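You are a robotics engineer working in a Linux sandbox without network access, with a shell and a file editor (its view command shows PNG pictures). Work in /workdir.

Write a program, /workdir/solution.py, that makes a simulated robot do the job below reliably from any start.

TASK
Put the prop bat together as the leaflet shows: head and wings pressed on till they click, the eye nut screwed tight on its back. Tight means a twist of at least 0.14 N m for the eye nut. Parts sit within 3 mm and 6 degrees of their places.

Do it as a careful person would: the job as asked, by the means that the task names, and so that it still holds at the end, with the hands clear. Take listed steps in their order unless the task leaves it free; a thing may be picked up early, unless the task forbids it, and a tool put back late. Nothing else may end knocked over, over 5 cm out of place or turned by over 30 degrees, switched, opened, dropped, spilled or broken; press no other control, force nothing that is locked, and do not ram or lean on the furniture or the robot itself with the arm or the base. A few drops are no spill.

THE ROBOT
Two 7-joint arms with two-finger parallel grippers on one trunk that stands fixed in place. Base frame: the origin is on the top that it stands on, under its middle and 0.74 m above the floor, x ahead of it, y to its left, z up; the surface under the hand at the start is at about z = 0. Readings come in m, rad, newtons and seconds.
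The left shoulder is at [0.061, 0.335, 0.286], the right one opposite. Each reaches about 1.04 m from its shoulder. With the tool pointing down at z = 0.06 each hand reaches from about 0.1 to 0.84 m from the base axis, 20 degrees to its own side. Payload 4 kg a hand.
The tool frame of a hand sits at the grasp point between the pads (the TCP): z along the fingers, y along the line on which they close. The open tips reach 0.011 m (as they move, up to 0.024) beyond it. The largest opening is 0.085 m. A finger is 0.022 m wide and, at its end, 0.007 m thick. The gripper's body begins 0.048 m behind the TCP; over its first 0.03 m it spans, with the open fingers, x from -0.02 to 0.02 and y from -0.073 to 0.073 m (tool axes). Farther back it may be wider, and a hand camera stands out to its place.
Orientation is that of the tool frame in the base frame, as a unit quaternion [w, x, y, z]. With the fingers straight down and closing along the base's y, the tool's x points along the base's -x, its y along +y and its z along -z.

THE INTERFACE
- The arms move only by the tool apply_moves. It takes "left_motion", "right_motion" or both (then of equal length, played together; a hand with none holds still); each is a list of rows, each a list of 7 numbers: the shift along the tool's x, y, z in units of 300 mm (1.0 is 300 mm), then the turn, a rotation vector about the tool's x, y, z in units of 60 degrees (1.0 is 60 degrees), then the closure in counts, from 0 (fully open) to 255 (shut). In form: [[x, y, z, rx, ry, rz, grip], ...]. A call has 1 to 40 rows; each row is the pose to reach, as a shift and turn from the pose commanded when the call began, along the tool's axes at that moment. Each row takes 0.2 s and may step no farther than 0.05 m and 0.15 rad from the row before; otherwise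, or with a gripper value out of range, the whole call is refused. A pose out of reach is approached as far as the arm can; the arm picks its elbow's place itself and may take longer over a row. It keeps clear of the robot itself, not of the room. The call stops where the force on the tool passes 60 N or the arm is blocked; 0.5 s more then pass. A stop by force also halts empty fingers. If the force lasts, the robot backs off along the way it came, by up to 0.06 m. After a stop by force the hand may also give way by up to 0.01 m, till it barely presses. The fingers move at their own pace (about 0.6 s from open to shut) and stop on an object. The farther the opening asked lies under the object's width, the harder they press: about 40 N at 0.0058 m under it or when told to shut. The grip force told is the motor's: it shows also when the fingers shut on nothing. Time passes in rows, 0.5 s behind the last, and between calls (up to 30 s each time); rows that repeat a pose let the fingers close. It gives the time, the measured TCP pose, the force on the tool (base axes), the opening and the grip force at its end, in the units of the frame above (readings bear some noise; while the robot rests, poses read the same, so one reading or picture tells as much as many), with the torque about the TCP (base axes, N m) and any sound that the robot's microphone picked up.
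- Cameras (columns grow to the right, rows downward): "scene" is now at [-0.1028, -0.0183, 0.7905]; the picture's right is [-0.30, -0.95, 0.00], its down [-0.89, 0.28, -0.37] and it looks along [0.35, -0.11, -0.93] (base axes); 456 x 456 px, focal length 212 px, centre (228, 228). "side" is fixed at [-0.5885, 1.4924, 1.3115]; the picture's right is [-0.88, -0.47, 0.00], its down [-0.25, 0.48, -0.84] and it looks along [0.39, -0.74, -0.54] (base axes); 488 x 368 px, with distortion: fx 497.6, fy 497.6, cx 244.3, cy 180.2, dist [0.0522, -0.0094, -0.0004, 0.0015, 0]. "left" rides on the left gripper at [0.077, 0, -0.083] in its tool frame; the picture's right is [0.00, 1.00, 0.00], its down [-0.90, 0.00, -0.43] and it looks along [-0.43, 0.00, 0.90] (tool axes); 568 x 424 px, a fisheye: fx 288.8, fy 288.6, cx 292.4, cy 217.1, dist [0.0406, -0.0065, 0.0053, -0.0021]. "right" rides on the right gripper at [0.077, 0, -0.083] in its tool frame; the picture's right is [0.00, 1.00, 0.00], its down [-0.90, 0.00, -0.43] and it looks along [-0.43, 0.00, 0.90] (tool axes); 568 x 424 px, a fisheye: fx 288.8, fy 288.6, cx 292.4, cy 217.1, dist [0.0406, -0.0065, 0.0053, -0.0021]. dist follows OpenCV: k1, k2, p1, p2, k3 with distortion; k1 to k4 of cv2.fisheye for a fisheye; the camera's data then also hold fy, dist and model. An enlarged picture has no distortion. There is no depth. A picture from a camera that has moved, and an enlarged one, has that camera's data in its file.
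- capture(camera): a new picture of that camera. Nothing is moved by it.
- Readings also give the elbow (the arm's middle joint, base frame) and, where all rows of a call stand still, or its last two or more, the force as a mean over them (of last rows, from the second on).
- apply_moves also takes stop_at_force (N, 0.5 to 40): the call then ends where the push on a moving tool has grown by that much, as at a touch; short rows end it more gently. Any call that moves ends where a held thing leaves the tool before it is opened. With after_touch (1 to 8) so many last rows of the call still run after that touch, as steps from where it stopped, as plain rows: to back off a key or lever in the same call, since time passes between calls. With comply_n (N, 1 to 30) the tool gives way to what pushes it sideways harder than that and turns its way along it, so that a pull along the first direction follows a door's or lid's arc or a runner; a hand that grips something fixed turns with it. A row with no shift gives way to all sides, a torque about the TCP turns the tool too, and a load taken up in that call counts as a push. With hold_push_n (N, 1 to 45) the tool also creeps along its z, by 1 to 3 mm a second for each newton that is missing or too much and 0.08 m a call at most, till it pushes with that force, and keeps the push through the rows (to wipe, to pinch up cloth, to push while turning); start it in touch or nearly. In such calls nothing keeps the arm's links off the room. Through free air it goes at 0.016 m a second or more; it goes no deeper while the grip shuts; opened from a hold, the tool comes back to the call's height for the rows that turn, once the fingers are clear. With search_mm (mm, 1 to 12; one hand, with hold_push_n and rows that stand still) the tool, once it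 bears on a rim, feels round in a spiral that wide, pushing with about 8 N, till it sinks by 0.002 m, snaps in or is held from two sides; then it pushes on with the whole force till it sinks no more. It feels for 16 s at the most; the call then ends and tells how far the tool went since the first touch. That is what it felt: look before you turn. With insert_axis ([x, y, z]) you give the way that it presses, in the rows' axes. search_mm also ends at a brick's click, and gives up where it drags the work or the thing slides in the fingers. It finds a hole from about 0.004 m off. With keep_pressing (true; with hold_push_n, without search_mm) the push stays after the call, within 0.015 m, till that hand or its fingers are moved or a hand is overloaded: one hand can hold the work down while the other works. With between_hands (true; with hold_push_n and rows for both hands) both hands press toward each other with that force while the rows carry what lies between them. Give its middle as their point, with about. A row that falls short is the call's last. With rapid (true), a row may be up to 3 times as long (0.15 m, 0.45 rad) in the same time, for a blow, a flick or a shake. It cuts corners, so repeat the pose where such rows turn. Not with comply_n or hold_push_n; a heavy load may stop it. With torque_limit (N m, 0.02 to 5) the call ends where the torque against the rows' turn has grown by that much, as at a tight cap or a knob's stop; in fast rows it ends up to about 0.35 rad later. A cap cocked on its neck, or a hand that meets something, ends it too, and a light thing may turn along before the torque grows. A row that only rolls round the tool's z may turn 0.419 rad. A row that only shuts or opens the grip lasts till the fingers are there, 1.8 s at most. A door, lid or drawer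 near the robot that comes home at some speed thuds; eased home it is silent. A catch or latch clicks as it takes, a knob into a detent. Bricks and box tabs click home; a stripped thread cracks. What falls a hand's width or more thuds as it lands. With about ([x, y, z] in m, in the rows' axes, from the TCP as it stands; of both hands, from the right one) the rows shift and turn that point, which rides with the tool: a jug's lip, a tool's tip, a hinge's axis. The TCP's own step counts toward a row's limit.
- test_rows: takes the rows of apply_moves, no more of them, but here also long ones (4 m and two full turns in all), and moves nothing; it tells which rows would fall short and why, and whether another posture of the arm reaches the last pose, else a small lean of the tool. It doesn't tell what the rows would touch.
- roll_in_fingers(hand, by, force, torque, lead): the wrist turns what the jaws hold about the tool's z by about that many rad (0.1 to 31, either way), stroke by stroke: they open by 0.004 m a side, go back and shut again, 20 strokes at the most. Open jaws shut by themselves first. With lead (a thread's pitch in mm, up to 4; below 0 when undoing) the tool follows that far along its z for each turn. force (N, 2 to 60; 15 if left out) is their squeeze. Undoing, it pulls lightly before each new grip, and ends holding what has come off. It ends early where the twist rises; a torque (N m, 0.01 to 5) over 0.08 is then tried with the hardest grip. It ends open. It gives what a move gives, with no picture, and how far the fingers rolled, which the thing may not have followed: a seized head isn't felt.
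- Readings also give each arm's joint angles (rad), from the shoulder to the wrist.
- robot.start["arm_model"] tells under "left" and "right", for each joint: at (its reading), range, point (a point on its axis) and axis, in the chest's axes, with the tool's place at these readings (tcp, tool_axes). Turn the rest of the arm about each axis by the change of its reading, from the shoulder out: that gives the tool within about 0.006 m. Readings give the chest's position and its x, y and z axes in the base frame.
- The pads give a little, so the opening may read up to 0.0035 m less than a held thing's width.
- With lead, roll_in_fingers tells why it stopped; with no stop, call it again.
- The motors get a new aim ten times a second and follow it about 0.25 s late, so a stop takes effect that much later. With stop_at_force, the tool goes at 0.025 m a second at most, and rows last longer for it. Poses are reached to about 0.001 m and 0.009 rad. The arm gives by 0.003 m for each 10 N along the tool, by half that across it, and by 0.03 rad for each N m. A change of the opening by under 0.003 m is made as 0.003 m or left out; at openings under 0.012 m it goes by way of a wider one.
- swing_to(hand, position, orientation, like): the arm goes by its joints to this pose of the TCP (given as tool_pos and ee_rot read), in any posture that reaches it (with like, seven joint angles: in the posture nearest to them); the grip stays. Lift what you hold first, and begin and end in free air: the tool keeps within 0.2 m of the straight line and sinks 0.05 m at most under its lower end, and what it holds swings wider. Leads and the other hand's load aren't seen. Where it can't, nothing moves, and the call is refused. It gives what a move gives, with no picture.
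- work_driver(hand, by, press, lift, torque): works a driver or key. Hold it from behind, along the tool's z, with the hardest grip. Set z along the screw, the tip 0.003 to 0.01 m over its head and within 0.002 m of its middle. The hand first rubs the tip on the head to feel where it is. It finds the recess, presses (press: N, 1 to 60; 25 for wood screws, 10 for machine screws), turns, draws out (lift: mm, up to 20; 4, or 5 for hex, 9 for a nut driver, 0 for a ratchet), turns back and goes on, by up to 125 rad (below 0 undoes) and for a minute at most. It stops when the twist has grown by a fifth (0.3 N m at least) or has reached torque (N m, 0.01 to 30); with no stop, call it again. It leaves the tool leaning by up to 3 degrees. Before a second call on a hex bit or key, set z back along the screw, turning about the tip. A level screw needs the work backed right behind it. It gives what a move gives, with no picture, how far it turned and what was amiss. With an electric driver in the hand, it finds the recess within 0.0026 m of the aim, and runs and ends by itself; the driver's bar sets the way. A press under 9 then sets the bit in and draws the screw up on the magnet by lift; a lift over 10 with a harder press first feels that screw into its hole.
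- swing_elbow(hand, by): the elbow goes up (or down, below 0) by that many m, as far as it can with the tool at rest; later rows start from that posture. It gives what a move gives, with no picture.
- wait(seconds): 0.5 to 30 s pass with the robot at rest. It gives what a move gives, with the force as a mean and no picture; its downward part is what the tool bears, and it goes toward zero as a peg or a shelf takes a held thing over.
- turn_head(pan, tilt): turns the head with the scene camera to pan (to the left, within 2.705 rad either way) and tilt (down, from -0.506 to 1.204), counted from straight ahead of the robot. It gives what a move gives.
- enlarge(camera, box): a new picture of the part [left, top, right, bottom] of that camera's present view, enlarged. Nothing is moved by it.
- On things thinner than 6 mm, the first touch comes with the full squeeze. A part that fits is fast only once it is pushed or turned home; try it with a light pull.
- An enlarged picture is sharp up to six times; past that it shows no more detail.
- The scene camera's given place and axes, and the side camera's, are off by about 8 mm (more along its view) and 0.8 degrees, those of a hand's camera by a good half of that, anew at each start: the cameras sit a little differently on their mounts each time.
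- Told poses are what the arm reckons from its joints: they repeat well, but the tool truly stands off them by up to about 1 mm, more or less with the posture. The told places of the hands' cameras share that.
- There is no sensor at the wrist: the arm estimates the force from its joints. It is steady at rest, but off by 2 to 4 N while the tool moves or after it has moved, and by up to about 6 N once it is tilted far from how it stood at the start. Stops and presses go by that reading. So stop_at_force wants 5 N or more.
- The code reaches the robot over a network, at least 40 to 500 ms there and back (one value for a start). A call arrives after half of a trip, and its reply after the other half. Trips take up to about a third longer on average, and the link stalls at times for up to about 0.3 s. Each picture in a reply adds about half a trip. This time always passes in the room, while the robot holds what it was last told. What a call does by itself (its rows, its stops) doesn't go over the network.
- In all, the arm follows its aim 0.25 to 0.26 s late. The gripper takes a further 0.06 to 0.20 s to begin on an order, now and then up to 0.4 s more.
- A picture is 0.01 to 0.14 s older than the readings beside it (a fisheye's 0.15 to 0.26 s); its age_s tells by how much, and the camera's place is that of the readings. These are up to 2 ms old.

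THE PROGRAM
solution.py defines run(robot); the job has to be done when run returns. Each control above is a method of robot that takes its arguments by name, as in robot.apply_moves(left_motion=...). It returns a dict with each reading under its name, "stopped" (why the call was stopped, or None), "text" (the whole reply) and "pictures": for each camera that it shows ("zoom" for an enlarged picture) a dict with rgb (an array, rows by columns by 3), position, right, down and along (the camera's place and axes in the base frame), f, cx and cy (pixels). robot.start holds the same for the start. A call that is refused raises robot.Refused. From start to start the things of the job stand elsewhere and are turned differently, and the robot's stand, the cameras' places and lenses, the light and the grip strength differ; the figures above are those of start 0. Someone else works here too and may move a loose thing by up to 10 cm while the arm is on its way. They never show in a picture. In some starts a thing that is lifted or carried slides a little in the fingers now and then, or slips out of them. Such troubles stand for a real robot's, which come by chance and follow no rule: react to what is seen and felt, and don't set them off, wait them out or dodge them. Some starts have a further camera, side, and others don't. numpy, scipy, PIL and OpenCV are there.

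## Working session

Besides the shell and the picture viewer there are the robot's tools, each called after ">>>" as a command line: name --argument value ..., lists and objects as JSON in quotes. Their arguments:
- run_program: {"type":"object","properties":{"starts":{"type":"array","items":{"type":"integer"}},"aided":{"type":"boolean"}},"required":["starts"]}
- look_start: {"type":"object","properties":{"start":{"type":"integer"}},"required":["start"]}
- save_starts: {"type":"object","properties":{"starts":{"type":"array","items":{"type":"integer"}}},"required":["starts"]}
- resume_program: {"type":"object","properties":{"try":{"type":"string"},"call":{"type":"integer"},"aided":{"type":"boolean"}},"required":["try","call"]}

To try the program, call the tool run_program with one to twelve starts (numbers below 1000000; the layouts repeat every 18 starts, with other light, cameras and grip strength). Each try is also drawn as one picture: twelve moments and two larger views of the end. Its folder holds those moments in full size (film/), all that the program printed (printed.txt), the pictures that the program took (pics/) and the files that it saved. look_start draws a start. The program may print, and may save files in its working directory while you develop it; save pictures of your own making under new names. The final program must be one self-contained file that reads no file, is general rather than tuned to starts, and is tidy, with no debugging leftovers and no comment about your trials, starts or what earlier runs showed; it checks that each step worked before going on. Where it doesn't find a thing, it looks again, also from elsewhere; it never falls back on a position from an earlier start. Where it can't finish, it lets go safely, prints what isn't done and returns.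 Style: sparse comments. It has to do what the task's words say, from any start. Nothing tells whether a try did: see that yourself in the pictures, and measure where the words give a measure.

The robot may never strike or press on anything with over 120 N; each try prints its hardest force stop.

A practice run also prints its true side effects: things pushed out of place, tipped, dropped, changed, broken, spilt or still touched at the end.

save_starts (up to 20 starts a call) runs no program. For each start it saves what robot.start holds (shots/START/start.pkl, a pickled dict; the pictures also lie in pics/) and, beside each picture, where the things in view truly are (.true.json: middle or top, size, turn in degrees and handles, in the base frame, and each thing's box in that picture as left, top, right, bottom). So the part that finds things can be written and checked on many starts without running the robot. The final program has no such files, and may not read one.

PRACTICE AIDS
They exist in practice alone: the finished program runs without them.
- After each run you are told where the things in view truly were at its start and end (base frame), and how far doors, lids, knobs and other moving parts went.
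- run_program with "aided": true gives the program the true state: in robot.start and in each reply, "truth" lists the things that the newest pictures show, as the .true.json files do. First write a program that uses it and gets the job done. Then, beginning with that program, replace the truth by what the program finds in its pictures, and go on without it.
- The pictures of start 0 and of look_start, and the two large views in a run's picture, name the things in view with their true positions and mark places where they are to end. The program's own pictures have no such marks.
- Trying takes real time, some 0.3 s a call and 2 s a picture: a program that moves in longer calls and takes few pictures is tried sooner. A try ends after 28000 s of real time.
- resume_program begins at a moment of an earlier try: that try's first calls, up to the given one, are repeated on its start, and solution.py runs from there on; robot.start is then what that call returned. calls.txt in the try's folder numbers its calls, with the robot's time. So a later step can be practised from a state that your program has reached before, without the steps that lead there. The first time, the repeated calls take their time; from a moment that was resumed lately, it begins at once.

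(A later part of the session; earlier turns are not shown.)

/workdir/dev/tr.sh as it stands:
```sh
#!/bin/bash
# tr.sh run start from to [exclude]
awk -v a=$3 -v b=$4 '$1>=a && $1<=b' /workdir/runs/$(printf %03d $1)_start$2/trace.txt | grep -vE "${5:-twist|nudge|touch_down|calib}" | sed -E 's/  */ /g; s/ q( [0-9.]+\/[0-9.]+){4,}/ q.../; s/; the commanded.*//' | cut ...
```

```bash
cd /workdir && dev/tr.sh 30 0 50 420 'twist|nudge|calib|scan' | head -70; python dev/press.py ' ' 30;  python dev/press.py head 30; grep -A75 "step head.*seat" runs/030_start7/trace.txt | sed -E 's/  */ /g' | cut -c1-150 | head -90
```

```text
 52 drag head right [97.5 71. 38.8] y-0 t160 [40. 0. 0.]
 59 examine -> head 0.99 [65.3 76. 8.2] y66 t71 pic 21 q 0.99/1.00 err [0.8 0.5 0.3] yaw 0.3 tilt 70.8/71
 83 touch_down -> pads at 25.5
 86 step body right g0 > [370. 100. 0.] y-40 t0
 94 examine -> body 0.98 [371.4 94.8 0.6] y-109 t0 pic 22 q 0.98/1.00 err [-0.1 0.2 0.6] yaw 0.0 tilt 0.2/0
 102 take -> z 74.6 F [2.4 1.9 0.6] gap 37.2 g 40 off [-0.6 -0. 0.2] [-0.1 -0.1 0. ] q3 -0.0
 107 in_hand -> pic 23 q 0.97/0.61 moved [-0.2 -0.1 0.4] [ 0.2 -0.1 -0.3] err [-0.1 0.4 0.7] yaw 0.4 tilt 0.1/0 gap 37.2
 116 step head left g5 > [150. 100. 0.] y-60 t0
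 125 examine -> head 0.95 [65.5 76. 7.1] y65 t70 pic 24 q... err [ 0.8 -0.2 -0.5] yaw 0.6 tilt 70.4/71
 125 take -> None
 125 NOPLAN next_move ['head', True] 0s
 125 drag left wing left [220.8 -64. 29.6] y-0 t160 [ -0. -40. 0.]
 133 examine -> left wing 0.93 [276.2 -66.1 0.3] y85 t0 pic 25 q 0.93/1.00 err [ 0.5 0.3 -0.1] yaw -0.1 tilt 0.1/0
 154 touch_down -> pads at 3.6
 157 drag right wing right [ 327.9 -293.9 30.1] y30 t160 [34.6 20. 0. ]
 166 examine -> right wing 0.96 [ 317.1 -361.8 0.4] y180 t0 pic 26 q 0.96/1.00 err [-0.5 -0.3 -0.1] yaw 0.9 tilt 0.2/0
 186 touch_down -> pads at 3.8
 189 drag eye nut left [ 244.6 -215.7 30.1] y0 t180 [-34.6 20. 0. ]
 198 examine -> eye nut 0.81 [ 236.2 -231.8 9.2] y155 t102 pic 27 q... err [-0. -0.3 -0.7] yaw -0.2 tilt 102.0/102
 219 touch_down -> pads at 10.5
 222 step eye nut left g3 > [ 150. -180. 0.] y-90 t0
 230 examine -> eye nut 0.72 [ 204.3 -212.5 9.9] y156 t102 pic 28 q... err [ 0.7 0.2 -0. ] yaw -1.0 tilt 102.1/102
 246 touch_down -> pads at -0.1
 249 take -> z 25.2 F [-0.9 -0.4 -0.5] gap 28.9 g 40 off [-0.8 -0. -0.5] [0. 0.2 0.2] q3 -0.4
 255 in_hand -> pic 29 q 0.99/0.77 moved [-0.4 -0.1 0.8] [-2. 0.3 0.5] err [-0.4 -0.1 -0.3] yaw 2.8 tilt 0.8/1 gap 28.9
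 260 NOPLAN next_move ['head', False] 0s
 260 free head
 260 step head left g5 > [150. 100. 0.] y-60 t0
 268 examine -> head 0.99 [65.3 75.9 7.5] y64 t71 pic 30 q 0.99/1.00 err [ 0.6 -0.5 -0.3] yaw 0.4 tilt 70.8/71
 278 take -> z 29.4 F [ 0.5 -0.6 1.3] gap 37.2 g 40 off [0.2 0. 0.2] [-0. -0. -0.2] q3 -0.2
 283 in_hand -> pic 31 q 1.00/0.76 moved [-0.5 -0.1 0.6] [-0.7 -0.3 0.3] err [-0.2 0.4 -0.7] yaw -0.0 tilt 0.1/0 gap 37.2
 292 step head left g0 seat 0
 300 examine -> head 0.00 [179.1 63.5 9.9] y38 t73 pic 32 q... err [-50. 51.9 -10.1] yaw 96.9 tilt 73.1/0
 300 lose head
 300 SETBACK in take the head is not where it was
 308 examine -> head 0.97 [218.5 39.6 0.1] y-59 t0 pic 34 q 0.97/1.00 err [ 0.2 -0.1 -0.2] yaw -0.2 tilt 0.2/0
 308 step head left g1 seat 0
 315 examine -> head 1.00 [217.4 40.1 0.3] y-59 t1 pic 35 q 1.00/1.00 err [-0.7 0.5 -0.1] yaw 0.4 tilt 0.5/0
 327 take -> z 38.5 F [-0.2 1.8 -2.2] gap 37.2 g 39 off [-0.6 0. 0.7] [-0.1 -0.1 0.1] q3 -0.0
 331 in_hand -> pic 36 q 1.00/0.79 moved [-0.4 -0.1 0.2] [ 0.3 -0.3 0. ] err [ 0.1 0. -0.5] yaw 0.8 tilt 0.5/1 gap 37.2
 338 line_up -> pic 37 q 0.99/0.92 0.99/0.92 body err [ 0.2 -0.7 0.6] yaw 0.6 tilt 0.1/0 off [ 0.5 -0.7 13.5] home z 90.9 z 104.4 F [ 1.5 -0.7 -1.7] gap 37.2 g 40
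 340 slip_on -> off [-0.3 0.4 6.2]
 340 PRESS weak True
 352 PRESS weak False
 358 EVENT apply_moves None ['heard: snap'] [37.2, 84.8]
 362 step left wing left g0 seat 0
 370 examine -> left wing 0.96 [ 275.1 -104.8 0.6] y86 t0 pic 38 q 0.67/1.00 0.96/1.00 err [-0.6 0.8 0.3] yaw -0.5 tilt 0.2/0
 382 take -> z 30.3 F [-0.2 0.1 -1.1] gap 16.0 g 40 off [ 0.4 0. -0. ] [ 0. -0.3 0.1] q3 -0.1
 388 in_hand -> pic 39 q 0.95/0.67 moved [-0.4 -0. 1. ] [0.1 0.7 0.3] err [ 0.8 -0.6 0.7] yaw -0.9 tilt 0.6/1 gap 16.0
 394 line_up -> pic 40 q 0.99/0.56 0.99/0.68 body err [ 0.6 -0.2 0.2] yaw 0.4 tilt 0.1/0 off [-0. 0.2 12.9] home z 89.0 z 101.9 F [-1.5 -0.1 -2.3] gap 16.0 g 40
 395 slip_on -> off [ 0.3 -0. 6.9]
 395 PRESS weak True
 411 PRESS weak False
030_0 l l0 e0.4 6.9@6 |
030_0 h l1 e0.7 6.2@5 |
030_7 h l1 e1.0 6.7@5 |
 301 step head left g1 seat 0
 310 examine -> head 1.00 [350.3 19.9 0.8] y61 t1 pic 35 q 1.00/1.00 err [ 0. -0.3 0.4] yaw 0.8 tilt 0.7/0
 322 take -> z 38.0 F [ 1. -0.9 -1.1] gap 37.2 g 31 off [-0.2 0. -0.3] [-0.2 -0.1 -0.2] q3 -0.1
 327 in_hand -> pic 36 q 1.00/0.79 moved [-0.2 -0.1 0.5] [-0.4 -0.1 0.2] err [ 0.4 0.4 -0.6] yaw 0.7 tilt 0.3/0 gap 37.2
 334 line_up -> pic 37 q 0.98/0.99 0.98/0.99 body err [-0.6 0.1 0.6] yaw -0.0 tilt 0.1/0 off [-0.8 -0.6 13.6] home z 90.3 z 103.9 F [ 0.4 0.1 -2.6] ga
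 339 nudge -> [ 0. 0. -8.3] z 97.0 F [ 1.3 -0.4 2.1] gap 37.2 g 31
 339 slip_on -> off [ 0.2 -0.5 6.7]
 339 PRESS weak True
 340 nudge -> [-0.7 0.1 -1.5] z 96.5 F [ 1.9 -0.5 4.1] gap 37.2 g 30
 341 nudge -> [-0.1 0.2 -1.5] z 96.2 F [ 1.9 -0.2 5.8] gap 37.2 g 31
 342 nudge -> [-0.1 0.2 -1.5] z 95.8 F [1.4 0.4 6.8] gap 37.2 g 31
 343 nudge -> [-0.1 0.1 -1.5] z 95.5 F [ 1.5 1. 10. ] gap 37.2 g 30
 344 nudge -> [ 0.5 -1.1 6.7] z 95.5 F [ 1.4 -0.8 -2. ] gap 37.2 g 31
 352 PRESS weak False
 353 nudge -> [-0.1 0.2 -1.5] z 93.6 F [ 0.2 -3.5 2.8] gap 28.3 g 30
 354 nudge -> [-0.2 0.3 -1.5] z 93.6 F [ 0.1 -2.7 5.2] gap 28.3 g 31
 355 nudge -> [-0.2 0.3 -1.5] z 93.6 F [-0.3 -2.2 6.8] gap 28.3 g 30
 356 nudge -> [-0.1 0.2 -1.5] z 93.5 F [-0.5 -2.8 9.9] gap 28.3 g 31
 357 nudge -> [-0.2 0.4 -1.5] z 93.5 F [ 0.3 -2.3 11.4] gap 28.3 g 31
 358 nudge -> [-0.1 0.2 -1.5] z 93.4 F [-0.1 -1.8 13.9] gap 28.3 g 30
 359 nudge -> [-0.2 0.3 -1.5] z 93.2 F [-0.2 -1.1 15.7] gap 28.3 g 31
 360 nudge -> [-0.1 0.2 -1.5] z 93.0 F [-0.7 -2.7 18.8] gap 28.3 g 30
 361 nudge -> [-0.2 0.4 -1.5] z 92.6 F [-0.1 -2.3 20.4] gap 28.3 g 30
 362 nudge -> [-0.1 0.2 -1.5] z 92.2 F [-1.9 -0.4 24.1] gap 28.3 g 30
 363 nudge -> [-0.3 0.4 -1.5] z 92.1 F [-1.8 -1.6 25.8] gap 28.3 g 30
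 364 nudge -> [-0.1 0.2 -1.5] z 91.8 F [-2. -1.1 27.3] gap 28.3 g 30
 365 nudge -> [-0.1 0.2 -1.5] z 91.0 F [-3.4 0.3 29.7] gap 28.3 g 30
 366 nudge -> [-0.2 0.3 -1.5] z 90.0 F [-4.8 0.9 31. ] gap 28.3 g 31
 367 nudge -> [-0.9 -3. 17.3] z 90.4 F [-1.1 -0.4 4.5] gap 28.3 g 30
 375 PRESS weak True
 376 nudge -> [-0.1 0.2 -1.5] z 91.4 F [ 0.6 0.4 -1.1] gap 6.1 g 30
 377 nudge -> [ 0. -0.1 -1.5] z 89.2 F [ 1.4 1. -0.8] gap 6.1 g 29
 378 nudge -> [-0. 0. -1.5] z 88.0 F [ 1.2 1.5 -0.4] gap 6.1 g 30
 379 nudge -> [-0. 0. -1.5] z 86.2 F [1.3 1. 0.1] gap 6.1 g 30
 380 nudge -> [-0. 0.1 -1.5] z 85.1 F [ 1.5 0.8 -0.2] gap 6.1 g 30
 381 nudge -> [ 0. -0. -1.5] z 83.3 F [ 2.1 0.9 -0.4] gap 6.1 g 30
 382 nudge -> [ 0. -0. -1.5] z 82.2 F [ 2.2 1.2 -0.5] gap 6.1 g 29
 383 nudge -> [ 0. -0. -1.5] z 80.0 F [1.5 1.4 0. ] gap 6.1 g 29
 384 nudge -> [-0. 0.1 -1.5] z 78.9 F [ 1.4 0.7 -0.2] gap 6.1 g 29
 385 nudge -> [ 0. -0. -1.5] z 77.8 F [ 1.2 -0.5 0.2] gap 6.1 g 29
 386 nudge -> [-0. 0.1 -1.5] z 75.4 F [ 1.5 -0.6 0.6] gap 6.1 g 30
 387 nudge -> [-0. 0.1 -1.5] z 74.0 F [ 1.4 -0.8 -0.3] gap 6.1 g 29
 388 nudge -> [ 0.1 -0.1 -1.5] z 72.9 F [1.3 0.4 0.1] gap 6.1 g 29
 389 nudge -> [-0. 0.1 -1.5] z 71.4 F [ 0.6 0.7 -0.2] gap 6.1 g 29
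 390 nudge -> [ 0. -0. -1.5] z 69.4 F [0.5 0.7 0.9] gap 6.1 g 30
 391 nudge -> [ 0.4 -0.2 -0.4] z 69.6 F [0.6 0.7 0.8] gap 6.1 g 30
 397 PRESS weak False
 398 nudge -> [ 0.1 -0.2 -1.5] z 91.9 F [ 0.3 1.1 -2.2] gap 0.0 g 24
 399 nudge -> [-0.1 0.2 -1.5] z 89.8 F [1.4 0.9 0.2] gap 0.0 g 23
 400 nudge -> [-0.2 0.3 -1.5] z 88.9 F [ 1.2 1.1 -0.3] gap 0.0 g 23
 401 nudge -> [ 0. -0.1 -1.5] z 87.4 F [2.2 0. 0.4] gap 0.0 g 24
 402 nudge -> [-0. 0.1 -1.5] z 85.4 F [ 1.5 -0.2 1.3] gap 0.0 g 23
 403 nudge -> [-0.1 0.1 -1.5] z 84.4 F [ 1.8 -0.7 -0.5] gap 0.0 g 24
 404 nudge -> [ 0.1 -0.2 -1.5] z 82.3 F [ 1.1 -0.7 0. ] gap 0.0 g 23
 405 nudge -> [-0. 0.1 -1.5] z 81.6 F [ 2.1 -0.6 -1. ] gap 0.0 g 23
 406 nudge -> [ 0.1 -0.1 -1.5] z 79.6 F [ 1.4 -0.7 0.2] gap 0.0 g 23
 407 nudge -> [-0.1 0.1 -1.5] z 78.4 F [ 1.4 -0.6 -0.1] gap 0.0 g 23
 408 nudge -> [ 0. -0. -1.5] z 76.3 F [ 1.4 -1.7 0.1] gap 0.0 g 23
 409 nudge -> [-0. 0. -1.5] z 75.3 F [ 1.9 -2.1 0.7] gap 0.0 g 23
 410 nudge -> [-0. 0.1 -1.5] z 73.4 F [ 1.7 -1.8 -0.4] gap 0.0 g 24
 411 nudge -> [ 0.1 -0.1 -1.5] z 72.2 F [ 1.6 -0.7 -1. ] gap 0.0 g 23
 412 nudge -> [ 0. -0.1 -1.5] z 70.3 F [ 1.9 -0.9 -0.8] gap 0.0 g 23
 413 nudge -> [-0.1 -0.1 -0.4] z 70.4 F [ 2. -1. -0.6] gap 0.0 g 23
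 415 SETBACK in press_on the head did not click
 419 scan ((1, -0.2), (0.36, True))
 426 scan ((0, -0.2), (0.36, True))
 431 scan ((0, 0.05), (0.36, True))
 435 scan ((1, -0.45), (0.36, True))
 440 scan ((1, 0.05), (0.36, True))
 444 scan ((0, 0.3), (0.36, True))
 449 scan ((1, -0.7), (0.36, True))
 454 scan ((0, 0.55), (0.36, True))
 459 scan ((1, -0.2), (0.27, True))
 464 scan ((0, -0.2), (0.27, True))
 469 scan ((0, 0.05), (0.27, True))
 473 scan ((1, -0.45), (0.27, True))
```

```bash
cd /workdir && python - <<'EOF'
import cv2,numpy as np
a=cv2.imread('runs/030_start0/film.png')[600:,640:]; b=cv2.imread('runs/030_start7/film.png')[600:,640:]
cv2.imwrite('/tmp/a.png',np.hstack([a,b]))
EOF
dev/tr.sh 30 7 415 600 | head -30; dev/tr.sh 30 0 440 600 | head -30; awk '$1>=60 && $1<=86' runs/030_start0/moves.txt | cut -c1-90 | tail -12; ls runs/030_start7/pics | tail -30 | tr '\n' ' '
```

```text
 415 SETBACK in press_on the head did not click
 419 scan ((1, -0.2), (0.36, True))
 426 scan ((0, -0.2), (0.36, True))
 431 scan ((0, 0.05), (0.36, True))
 435 scan ((1, -0.45), (0.36, True))
 440 scan ((1, 0.05), (0.36, True))
 444 scan ((0, 0.3), (0.36, True))
 449 scan ((1, -0.7), (0.36, True))
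 454 scan ((0, 0.55), (0.36, True))
 459 scan ((1, -0.2), (0.27, True))
 464 scan ((0, -0.2), (0.27, True))
 469 scan ((0, 0.05), (0.27, True))
 473 scan ((1, -0.45), (0.27, True))
 478 scan ((1, 0.05), (0.27, True))
 482 scan ((0, 0.3), (0.27, True))
 487 scan ((1, -0.7), (0.27, True))
 492 scan ((0, 0.55), (0.27, True))
 498 END [('head', False), ('left wing', False), ('right wing', False), ('eye nut', False)] False cpu 213 pics 53
 443 PRESS weak False
 461 SETBACK in press_on the left wing did not click
 465 scan ((1, 0.05), (0.36, True))
 473 examine -> left wing 0.21 [214.1 226.5 0. ] y-25 t0 pic 42 q... err [-190.6 113.7 -29.3] yaw -1.3 tilt 0.0/40
 473 scan ((0, 0.05), (0.36, True))
 478 scan ((0, 0.3), (0.36, True))
 482 scan ((1, -0.2), (0.36, True))
 487 scan ((0, -0.2), (0.36, True))
 492 scan ((0, 0.55), (0.36, True))
 496 scan ((1, -0.45), (0.36, True))
 501 scan ((1, -0.7), (0.36, True))
 505 scan ((1, 0.05), (0.27, True))
 510 examine -> left wing 0.16 [220.8 226.7 0. ] y-22 t0 pic 51 q... err [-187.5 115.2 -29.3] yaw 2.1 tilt 0.0/40
 510 scan ((0, 0.05), (0.27, True))
 515 scan ((0, 0.3), (0.27, True))
 520 examine -> left wing 0.38 [421.5 95.2 0. ] y-23 t0 pic 54 q... err [ 14.8 -16.9 -29.3] yaw 0.6 tilt 0.0/40
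 520 scan ((1, -0.2), (0.27, True))
 525 scan ((0, -0.2), (0.27, True))
 530 scan ((0, 0.55), (0.27, True))
 534 scan ((1, -0.45), (0.27, True))
 539 scan ((1, -0.7), (0.27, True))
 544 END [('head', True), ('left wing', False), ('right wing', False), ('eye nut', False)] False cpu 56 pics 59
75 apply r 3 p [97.2 72.  56.1] F [0.2 0.2 0.1] T [-0.4  0.7  0.6] gap 0.0 q [ 1.1  0.7 -0
76 apply r 3 p [97.2 71.6 55.4] F [0.4 0.  0.4] T [ 0.7  0.4 -1.2] gap 0.0 q [ 1.1  0.7 -0
77 apply r 3 p [97.1 71.7 54. ] F [ 0.7 -0.3  0.4] T [ 1.5  1.1 -1.5] gap 0.0 q [ 1.1  0.7
78 apply r 3 p [97.2 71.8 52.8] F [ 1.  -0.4  0.4] T [ 1.   0.2 -1.5] gap 0.0 q [ 1.1  0.7
79 apply r 3 p [97.2 71.7 51.9] F [ 0.7 -0.4  0.3] T [ 0.7  2.  -1.4] gap 0.0 q [ 1.1  0.7
80 apply r 3 p [97.5 72.  51.8] F [1.  0.1 3. ] T [ 0.3  1.9 -1.2] gap 0.0 q [ 1.1  0.7 -0
81 apply r 3 p [97.5 72.  51.8] F [1.  0.  2.9] T [ 0.3  1.9 -1.4] gap 0.0 q [ 1.1  0.7 -0
82 apply r 3 p [98.  72.1 51.8] F [1.4 0.3 5.2] T [-0.1  1.9 -0.8] gap 0.0 q [ 1.1  0.7 -0
83 apply r 4 p [96.7 71.7 52.9] F [ 0.4 -0.8  0.1] T [ 0.7  2.3 -0.9] gap 0.0 q [ 1.1  0.7
84 apply r 3 p [97.3 72.2 52.1] F [ 0.9 -0.4  2.9] T [ 2.3  2.4 -1.5] gap 0.0 q [ 1.1  0.7
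85 apply r 22 p [137.3  72.1  49.7] F [-0.1 -0.1 -0.5] T [-0.5 -0.3 -0.7] gap 0.0 q [ 1.  
86 apply r 22 p [137.2  71.6  90.3] F [ 0.4  0.7 -0.4] T [-2.1  2.2 -3.5] gap 0.0 q [ 1.  
479_left.json 479_left.png 483_left.json 483_left.png 489_right.json 489_right.png 493_right.json 493_right.png 499_left.json 499_left.png 504_right.json 504_right.png 510_left.json 510_left.png 515_right.json 515_right.png 521_left.json 521_left.png 525_left.json 525_left.png 531_right.json 531_right.png 535_right.json 535_right.png 541_left.json 541_left.png 546_right.json 546_right.png 551_left.json 551_left.png 
```

View /tmp/a.png

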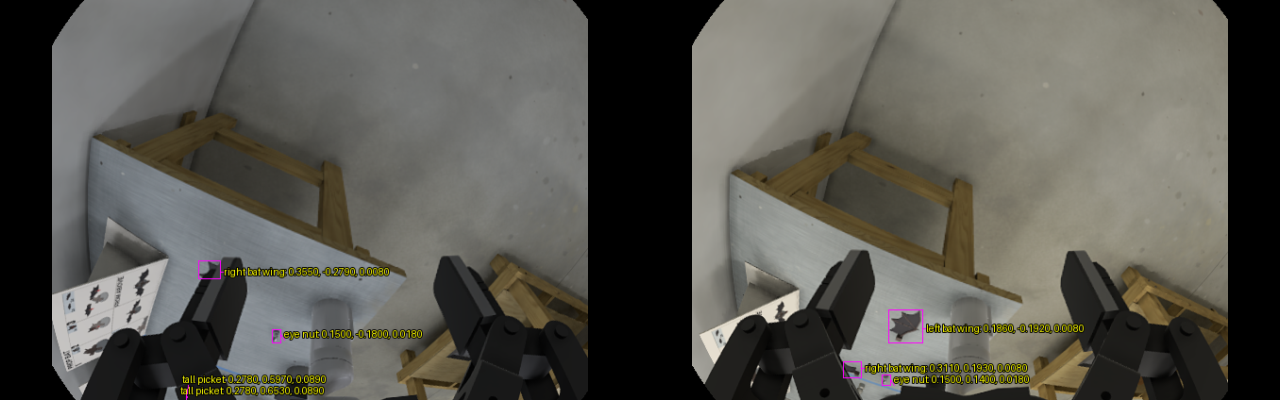

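```bash
cd /workdir && cat dev/build.sh && wc -l src/*.py && cat src/a_math.py src/b_shapes.py
```

```text
#!/bin/bash
cd /workdir
if [ "$1" = final ]; then cat src/*.py > solution.py; else cat src/*.py dev/trace.py > solution.py; fi
python -m py_compile solution.py && wc -l solution.py
   78 src/a_math.py
  129 src/b_shapes.py
  224 src/c_vision.py
   78 src/d_room.py
  285 src/e_arm.py
   79 src/f_parts.py
  181 src/g_plan.py
  529 src/h_job.py
 1583 total
"""Assembles the prop bat: head, left wing, right wing, eye nut."""
import copy
from collections import namedtuple

import cv2
import numpy as np
from numpy.linalg import inv, norm
from scipy import ndimage
from scipy.spatial import ConvexHull
from scipy.spatial.transform import Rotation

MM = 1e-3
DEG = np.pi / 180
UP = np.array([0.0, 0.0, 1.0])

Fit = namedtuple('Fit', 'pose matched seen')
Find = namedtuple('Find', 'pose merit')
Grasp = namedtuple('Grasp', 'pose width opening mounts cost')


class Setback(Exception):
    """A step did not work out and may be tried again."""


# ---------------------------------------------------------------- poses

def pose(at=(0, 0, 0), turn=(0, 0, 0)):
    T = np.eye(4)
    T[:3, :3] = Rotation.from_rotvec(turn).as_matrix()
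    T[:3, 3] = at
    return T


def frame(x, y, z, at):
    T = np.eye(4)
    T[:3, :3] = Rotation.from_matrix(np.column_stack([x, y, z])).as_matrix()
    T[:3, 3] = at
    return T


def flat(x, y, yaw, z=0.0):
    return pose((x, y, z), (0, 0, yaw))


def raised(T, dz):
    return pose((0, 0, dz)) @ T


def carry(T, points):
    return points @ np.swapaxes(T[..., :3, :3], -1, -2) + T[..., None, :3, 3]


def turn_of(T):
    return Rotation.from_matrix(T[..., :3, :3]).as_rotvec()


def yaw_of(T):
    return np.arctan2(T[1, 0], T[0, 0])


def wrap(angle):
    return (angle + np.pi) % (2 * np.pi) - np.pi


def unit(v):
    return np.asarray(v, float) / norm(v)


def apart(A, B):
    return norm(A[:3, 3] - B[:3, 3]), norm(turn_of(inv(A) @ B))


def blend(A, B, share):
    D = inv(A) @ B
    return A @ pose(D[:3, 3] * share, turn_of(D) * share)


FINGERS_DOWN = pose(turn=(np.pi, 0, 0))


# ---------------------------------------------------------------- shapes (mm)

def box(x, y, z):
    return np.array([[a, b, c] for a in x for b in y for c in z], float)


def ball(centre, radii, n=20):
    u, v = np.meshgrid(np.arange(n) * 2 * np.pi / n, np.linspace(-1, 1, n // 2 + 1)[1:-1] * np.pi / 2)
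    points = np.c_[(np.cos(u) * np.cos(v)).ravel(), (np.sin(u) * np.cos(v)).ravel(), np.sin(v).ravel()]
    return centre + np.vstack([points, UP, -UP]) * radii


def rod(a, b, radius, n=12):
    axis = unit(np.subtract(b, a))
    u = unit(np.cross(axis, UP if abs(axis[2]) < 0.9 else [0, 1, 0]))
    t = np.arange(n) * 2 * np.pi / n
    rim = radius * (np.outer(np.cos(t), u) + np.outer(np.sin(t), np.cross(axis, u)))
    return np.vstack([a + rim, b + rim])


def mirrored(hulls):
    return [h * [1, -1, 1] for h in hulls]


class Shape:
    """A union of convex hulls. Only the first ones are looked for in pictures: `extra` ones can hide their outline,
    `pale` ones stay behind it."""

    def __init__(self, hulls, extra=(), pale=(), dark=True, spots=()):
        self.dark, self.spots = dark, [h * MM for h in spots]
        self.shown, self.hiding = len(hulls), len(hulls) + len(extra)
        self.hulls = [h * MM for h in [*hulls, *extra, *pale]]
        self.points = np.vstack(self.hulls)
        self.middle = (self.points.min(0) + self.points.max(0)) / 2
        self.radius = norm(self.points - self.middle, axis=1).max()
        ends, faces = [], []
        for points in self.hulls[:self.shown]:
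            hull = ConvexHull(points)
            normal = hull.equations[:, :3]
            for j in range(3):
                other = hull.neighbors[:, j]
                keep = (other > np.arange(len(other))) & ((normal * normal[other]).sum(1) < 0.99999)
                ends.append(points[hull.simplices[keep][:, [(j + 1) % 3, (j + 2) % 3]]])
                faces.append(np.stack([normal[keep], normal[other[keep]]], 1))
        self.ends, self.faces = np.vstack(ends), np.vstack(faces)

    def centre(self, T):
        return carry(T, self.middle[None])[0]


def body_hulls():
    side = [box((4.7, 11.1), (27.8, 34.1), (53, 66.7)),
            rod((-32, 7, 55.3), (-49.8, 16.9, 54), 2), rod((-49.8, 16.9, 54), (-59.7, 14, 50), 2)]
    return [ball((-4, 0, 58), (38.6, 19.7, 17.7), 28), box((20, 57.3), (-8.8, 8.8), (46, 51.2)),
            box((-0.6, 16.6), (-39.3, 39.3), (51.8, 57.2)), box((45.7, 52), (-3.1, 3.1), (47, 60.6)),
            rod((-12, 0, 65), (-12, 0, 76.8), 7.9, 24), rod((-12, 0, 70), (-12, 0, 82.7), 2.8, 16),
            *side, *mirrored(side)]


def head_shape():
    ear = np.vstack([ball((-1.2, 10.1, 33.5), (3.6, 7.9, 6.8), 8), ball((-1.2, 15.4, 49.2), 0.4, 6)])
    eye = ball((13.2, 7.4, 27), 3, 10)
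    return Shape([box((-7.7, 7.7), (-7.7, 7.7), (0, 11.1)), ball((1.9, 0, 22.3), (14.9, 16, 13), 24),
                  ball((15.8, 0, 18.6), (8, 7.5, 6), 16), ear, eye, *mirrored([ear, eye])], spots=[eye, *mirrored([eye])])


def wing_hulls():
    def skin(*corners):
        return np.array([[x, y, z] for x, y in corners for z in (0, 2.1)])

    edge = [(-33.8, 8.3), (-25.8, 28.5), (-25.4, 39.5), (-29.9, 49.1), (-43.7, 61.3), (-28.2, 70.9), (-22, 80.7),
            (-24.4, 93.3), (-28.9, 103.8), (-10.1, 103.5), (-1.6, 107.3), (4.4, 114.4), (11.4, 135), (28.5, 99.2)]
    root, elbow, wrist = (2.2, 8), (8.9, 29.7), (29.1, 60.1)
    ribs = [(wrist, (37.1, 59.4)), (wrist, (-44.3, 61.1)), (wrist, (-28.8, 104.1)), (wrist, (26.8, 99.9)),
            ((26.8, 99.9), (10.3, 134.5))]
    hulls = [box((-7.7, 7.7), (-7.7, 7.7), (0, 15.3)), skin(edge[0], root, elbow), skin(edge[0], wrist, elbow),
             rod((*root, 2.8), (*elbow, 2.8), 4.4), rod((*elbow, 2.8), (*wrist, 2.8), 4.4)]
    hulls += [skin(wrist, a, b) for a, b in zip(edge, edge[1:])]
    return hulls + [rod((*a, 1.5), (*b, 1.5), 1.7, 8) for a, b in ribs]


def nut_hulls():
    def section(angle):
        t = np.arange(12) * np.pi / 6
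        r = 11.4 + 3 * np.cos(t)
        return np.c_[r * np.cos(angle), 3 * np.sin(t), 21.5 + r * np.sin(angle)]

    ring = [np.vstack([section(a), section(a + np.pi / 9)]) for a in np.arange(18) * np.pi / 9]
    return [rod((0, 0, 0), (0, 0, 7.6), 8.5, 24), *ring]


def tip_reach(gap):
    """How far the finger tips stand beyond the TCP at this opening (m)."""
    return np.sqrt(0.0575 ** 2 - (gap / 2 - 0.0057) ** 2) - 0.0332


def fingers(gap):
    h, t = gap / 2 / MM, tip_reach(gap) / MM + 0.4
    y = (h, h + 6.6)
    pad = np.vstack([box((-10.85, 10.85), y, (t - 37.3, t - 4.4)), box((-9.6, 9.6), y, (t - 1.3,)),
                     box((-6.4, 6.4), y, (t,))])
    links = [np.vstack([box((-8, 8), (h + 6, h + 13), (t - 5,)), box((-8, 8), (h + 6, h + 17), (t - 40,))]),
             np.vstack([box((-20, 20), (h + 0.5, h + 15), (t - 58,)), box((-20, 20), (6, 68), (-76,)),
                        box((-14, 14), (h + 1, h + 33), (t - 39, t - 56))])]
    palm = np.vstack([box((-20, 20), (-33, 33), (-60,)), rod((0, 0, -72), (0, 0, -90), 38)])
    return Shape([pad, *mirrored([pad])], [*links, *mirrored(links), palm])


def hand_points(gap):
    """Points on the finger tips, and on the rest of the hand up to the wrist (m)."""
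    def pair(*offsets):
        return [sign * offset for offset in offsets for sign in (-1, 1)]

    h, t = gap / 2 / MM, tip_reach(gap) / MM
    wide = 65 + h / 5
    tips = box((-11, 0, 11), pair(h, h + 12), (t, t - 18))
    rest = [box((-14, 14), pair(h + 17), (t - 30,)), box((-14, 14), pair(h + 28), (t - 40,)),
            box((-16, 0, 16), pair(h / 2 + 45), (-45,)), box((-20, 0, 20), pair(wide, wide / 2), (-68,)),
            box((60, 80, 98), (-22, 0, 22), (-78,)), box((98,), (-22, 22), (-115,)), box((80,), (-45, 0, 45), (-140, -165)),
            box((-55,), (-25, 0, 25), (-80, -120)), rod((0, 0, -100), (0, 0, -150), 47, 12),
            rod((0, 0, -200), (0, 0, -250), 48, 8), rod((0, 0, -295), (0, 0, -340), 55, 8)]
    return tips * MM, np.vstack(rest) * MM


def pad_points(*gaps):
    """The corners of the finger tips at these openings (m)."""
    return np.vstack([box((-0.011, 0.011), (-y, y), (tip_reach(gap),)) for gap in gaps for y in (gap / 2, gap / 2 + 0.007)])
```

```bash
cd /workdir && cat src/c_vision.py
```

```text
# ---------------------------------------------------------------- pictures

class Picture:
    def __init__(self, data, camera):
        self.data, self.camera = data, camera
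        self.size = data['rgb'].shape[:2]
        self.log = np.log(cv2.GaussianBlur(data['rgb'].astype(np.float32), (0, 0), 1.0) + 12)
        self.hidden = np.zeros(self.size, bool)
        self.ground = np.ones(self.size, bool)

    def project(self, points):
        return project(self.data, self.camera, points)

    def per_metre(self, point):
        return self.data['f'] / norm(point - self.camera[:3, 3])

    def cover(self, hulls, T, grow=0):
        mask = np.zeros(self.size, np.uint8)
        for hull in hulls:
            corners = np.round(self.project(carry(T, hull)).clip(-2e4, 2e4) * 16).astype(np.int32)
            cv2.fillConvexPoly(mask, cv2.convexHull(corners), 1, cv2.LINE_8, 4)
        return cv2.dilate(mask, np.ones((2 * int(grow) + 1,) * 2, np.uint8)) > 0

    def without(self, shape, T, margin=2 * MM):
        """A copy in which this shape hides what lies behind it."""
        other = copy.copy(self)
        other.hidden = self.hidden | self.cover(shape.hulls, T, 2 + margin * self.per_metre(shape.centre(T)))
        return other


def camera_of(data):
    return frame(*(data[key] for key in ('right', 'down', 'along', 'position')))


def project(lens, camera, points):
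    p = carry(inv(camera), points)
    xy = p[..., :2] / np.maximum(p[..., 2:], 1e-3)
    if lens.get('model') == 'fisheye':
        r = norm(xy, axis=-1, keepdims=True) + 1e-12
        t = np.arctan(r)
        xy = xy / r * t * np.polyval([*lens['dist'][::-1], 1], t * t)
    return xy * [lens['f'], lens.get('fy', lens['f'])] + [lens['cx'] - 0.5, lens['cy'] - 0.5]


def sample(image, uv, outside=0):
    return cv2.remap(image.astype(np.float32), np.ascontiguousarray(uv, np.float32), None, cv2.INTER_LINEAR,
                     borderMode=cv2.BORDER_CONSTANT, borderValue=(outside,) * 3)


def gradient(image):
    return np.stack([cv2.Sobel(image, cv2.CV_32F, *way) for way in ((1, 0), (0, 1))], -1) / 8


def outline(picture, shape, T, count=260):
    """Points of the shape's silhouette, their pixels and the outward directions there."""
    eye = carry(inv(T), picture.camera[None, :3, 3])[0]
    facing = np.einsum('ijk,ik->ij', shape.faces, eye - shape.ends[:, 0]) > 0
    rim = facing[:, 0] != facing[:, 1]
    ends, outward = shape.ends[rim], shape.faces[rim].sum(1)
    chord = np.diff(picture.project(carry(T, ends)), axis=1)[:, 0]
    length = norm(chord, axis=1) + 1e-9
    run = np.cumsum(length)
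    at = (np.arange(3 * count) + 0.5) * run[-1] / (3 * count)
    k = np.searchsorted(run, at)
    points = ends[k, 1] + ((run[k] - at) / length[k])[:, None] * (ends[k, 0] - ends[k, 1])
    uv = picture.project(carry(T, points))
    normal = chord[k][:, ::-1] * [1, -1] / length[k, None]
    normal *= np.sign(((picture.project(carry(T, points + 1e-4 * outward[k])) - uv) * normal).sum(1))[:, None]
    keep = sample(picture.cover(shape.hulls[:shape.hiding], T), (uv + 2 * normal)[None])[0] < 0.5
    keep[0] |= not keep.any()
    return points[keep], uv[keep], normal[keep]


def in_view(picture, shape, T):
    """The share of the shape's outline that the picture can show."""
    points = carry(T, outline(picture, shape, T)[0])
    weight = 1 / np.array([picture.per_metre(point) for point in points])
    return np.average(sample(picture.hidden, picture.project(points)[None], 1)[0] < 0.5, weights=weight)


def find_edges(picture, uv, normal, width, dark):
    """Offset and strength of the best edge within `width` pixels along each normal."""
    steps = np.arange(-width - 4, width + 4.01, 0.5)
    profile = sample(picture.log, uv[:, None] + steps[:, None] * normal[:, None], np.nan)
    slope = np.nan_to_num(2 * ndimage.gaussian_filter1d(profile, 2.0, axis=1, order=1))
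    light = slope.mean(-1)
    colour = ((slope - light[..., None]) ** 2).sum(-1)
    strength = np.sqrt(light ** 2 + 9 * colour) * (np.where(light > 0, 1, 0.25) if dark else 1)
    peak = (strength >= np.roll(strength, 1, 1)) & (strength >= np.roll(strength, -1, 1)) & (abs(steps) <= width)
    score = strength * peak * np.exp(-0.75 * (steps / width) ** 2)
    k, row = score.argmax(1).clip(1, len(steps) - 2), np.arange(len(uv))
    a, b, c = (strength[row, k + j] for j in (-1, 0, 1))
    return steps[k] + (0.25 * (a - c) / np.minimum(a - 2 * b + c, -1e-9)).clip(-0.5, 0.5), b * (score.max(1) > 0)


def fit(sights, T, doubt, widths=(4, 4, 2.5, 2.5, 1.5, 1, 1, 0.6, 0.6), pivot=None):
    """Fits the pose T to the outlines in (picture, shape) pairs, looking `widths` mm to either side in turn.
    `doubt` says how far T may be off along and about the pivot's axes (mm, degrees)."""
    pivot = pose(sights[0][1].centre(T)) if pivot is None else pivot
    first, state = inv(pivot) @ T, np.zeros(6)
    for width in widths:
        H = np.diag(1 / np.square(np.multiply(doubt, [MM] * 3 + [DEG] * 3)))
        g = -H @ state
        matched = seen = total = 0
        for picture, shape in sights:
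            points, uv, normal = outline(picture, shape, T)
            total += len(uv)
            free = sample(picture.hidden, uv[None], 1)[0] < 0.5
            if free.sum() < 8:
                continue
            points, uv, normal = points[free], uv[free], normal[free]
            scale = picture.per_metre(carry(T, points).mean(0))
            pixels = max(2.5, width * MM * scale)
            offset, strength = find_edges(picture, uv, normal, pixels, shape.dark)
            moved = [pivot @ pose(s[:3], s[3:]) @ first for s in state + 1e-5 * np.eye(6)]
            J = ((picture.project(carry(np.array(moved), points)) - uv) * normal).sum(-1).T / 1e-5
            weight = np.minimum(strength / 0.03, 1) / (1 + (offset / (0.3 * pixels)) ** 2)
            weight /= 12 * (0.08 * MM * scale + 0.2) ** 2
            H += J.T @ (J * weight[:, None])
            g += J.T @ (weight * offset)
            matched += np.sum((abs(offset) < 0.4 * MM * scale + 0.6) & (strength > 0.02))
            seen += len(uv)
        state += np.linalg.solve(H, g)
        T = pivot @ pose(state[:3], state[3:]) @ first
    return Fit(T, matched / max(seen, 1), seen / total)


def best_fit(picture, shape, T, doubt, widths, pivot=None):
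    """Like fit, but starts again from close by where the outline has caught on inner edges."""
    best = fit([(picture, shape)], T, doubt, widths, pivot)
    for way in np.vstack([picture.camera[:3, :2].T, -picture.camera[:3, :2].T]) * [1, 1, 0]:
        if 0.3 < best.matched < 0.85:
            other = fit([(picture, shape)], pose(1.5 * MM * way) @ best.pose, doubt, widths[-6:], pivot)
            best = other if other.matched > best.matched + 0.05 else best
    return best


def spots_agree(picture, shape, T):
    """1 if the shape's red spots show just where this pose has them, down to 0.5 if not at all."""
    if not shape.spots:
        return 1.0
    red = (picture.log[..., 0] - picture.log[..., 1] > 0.65) & picture.cover(shape.hulls, T)
    pixel = (MM * picture.per_metre(T[:3, 3])) ** 2
    wrong = np.count_nonzero(red & ~picture.cover(shape.spots, T, 1.5 * pixel ** 0.5))
    for spot in shape.spots:
        centre, outward = carry(T, spot).mean(0), T[:3, :3] @ unit(spot.mean(0) - shape.hulls[1].mean(0))
        due = picture.cover([spot], T)
        if outward @ unit(picture.camera[:3, 3] - centre) > 0.3 and due.any() and not picture.hidden[due].any():
            wrong += max(0.3 * due.sum() - red[due].sum(), 0)
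    return 1 - 0.5 * min(wrong / pixel / 12, 1)


def stands_free(picture, shape, T, tint):
    """1 if plain table shows all round the shape, less among clutter or on wood."""
    scale = MM * picture.per_metre(shape.centre(T))
    around = picture.cover(shape.hulls, T, 9 * scale) & ~picture.cover(shape.hulls, T, 2.5 * scale) & ~picture.hidden
    slope = norm(gradient(cv2.GaussianBlur(picture.log.mean(-1), (0, 0), 0.4 * scale)), axis=-1) * scale
    edgy, warm = (np.count_nonzero(mask & around) / max(around.sum(), 1)
                  for mask in (slope > 0.06, warmth(picture) > tint + 0.04))
    return min(1.2 - 1.5 * edgy, 1.25 - warm, 1)


def search(picture, shape, rests, centre, reach):
    """Matches the shape's outline in each rest and heading within `reach` of a place on the table.
    Gives the best find of each rest."""
    cell = shape.radius / 22
    n, margin, sectors = int(reach / cell) + 1, 36, 16
    ticks = np.arange(-n - margin, n + margin + 1) * cell
    eye = picture.camera[:3, 3]

    def gather(images, places):
        places = np.round(places).astype(int).clip(-margin, margin) + margin
        return sum(im[v:v + 2 * n + 1, u:u + 2 * n + 1] for im, (u, v) in zip(images, places)) / len(places)

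    found = []
    for rest in rests:
        middle = shape.centre(rest)
        origin = np.r_[centre[:2], middle[2]]
        uv = picture.project(origin + np.stack([*np.meshgrid(ticks, ticks), np.zeros((len(ticks),) * 2)], -1))
        blurred = cv2.GaussianBlur(picture.log.mean(-1), (0, 0), 0.3 + 0.4 * cell * picture.per_metre(origin))
        slope = np.nan_to_num(gradient(sample(blurred, uv, np.nan)))
        size = norm(slope, axis=-1)
        weight = np.clip((size - 0.012) / 0.03, 0, 1) * (sample(picture.hidden, uv, 1) < 0.5)
        ground = sample(picture.ground, uv)
        answers = []
        for angle in np.arange(sectors) * 2 * np.pi / sectors:
            agree = slope @ np.float32([np.cos(angle), np.sin(angle)]) / (size + 1e-6)
            agree = (agree.clip(0) if shape.dark else agree) ** 6 * weight
            answers.append(cv2.GaussianBlur(cv2.dilate(agree, np.ones((3, 3))), (0, 0), 0.8))
        to_pixels = (picture.project(origin + cell * np.eye(3)[:2]) - picture.project(origin[None])).T
        best = Find(None, 0.0)
        for yaw in np.arange(0, 360, 8) * DEG:
            T = flat(*centre[:2], yaw) @ flat(*-middle[:2], 0) @ rest
            points, _, normal = outline(picture, shape, T, 50)
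            ray = carry(T, points) - eye
            at = (eye + ray * (middle[2] - eye[2]) / ray[:, 2:] - origin)[:, :2] / cell
            normal = normal @ to_pixels
            normal /= norm(normal, axis=1, keepdims=True) + 1e-12
            sector = np.round(np.arctan2(normal[:, 1], normal[:, 0]) * sectors / (2 * np.pi)).astype(int) % sectors
            around = (at * 1.15 + 6 * MM / cell * normal)[::3]
            score = gather([answers[s] for s in sector], at) * gather([ground] * len(around), around).clip(0, 0.4) / 0.4
            v, u = np.unravel_index(score.argmax(), score.shape)
            if score[v, u] > best.merit and len(points) > 15:
                best = Find(pose(((u - n) * cell, (v - n) * cell, 0)) @ T, float(score[v, u]))
        found.append(best)
    return found


def warmth(picture):
    return cv2.GaussianBlur(picture.log[..., 0] - picture.log[..., 2], (0, 0), 1.3)


def bare_table(picture, tint):
    """The pixels that show the table top, which has this warmth, or the blue tape on it."""
    off, light = warmth(picture) - tint, picture.log.mean(-1)
    table = (abs(off) < 0.025) & ~picture.hidden
    if table.sum() < 500:
        return np.zeros(picture.size, bool)
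    usual = abs(light - np.median(light[table]) + 0.08) < 0.32
    tape = ndimage.binary_opening((off < -0.2) & usual, np.ones((3, 3)))
    labels = ndimage.label(table & usual | ndimage.binary_dilation(tape, np.ones((9, 9))) & ~picture.hidden)[0]
    return (labels > 0) & (np.bincount(labels.ravel()) > 3000)[labels]
```

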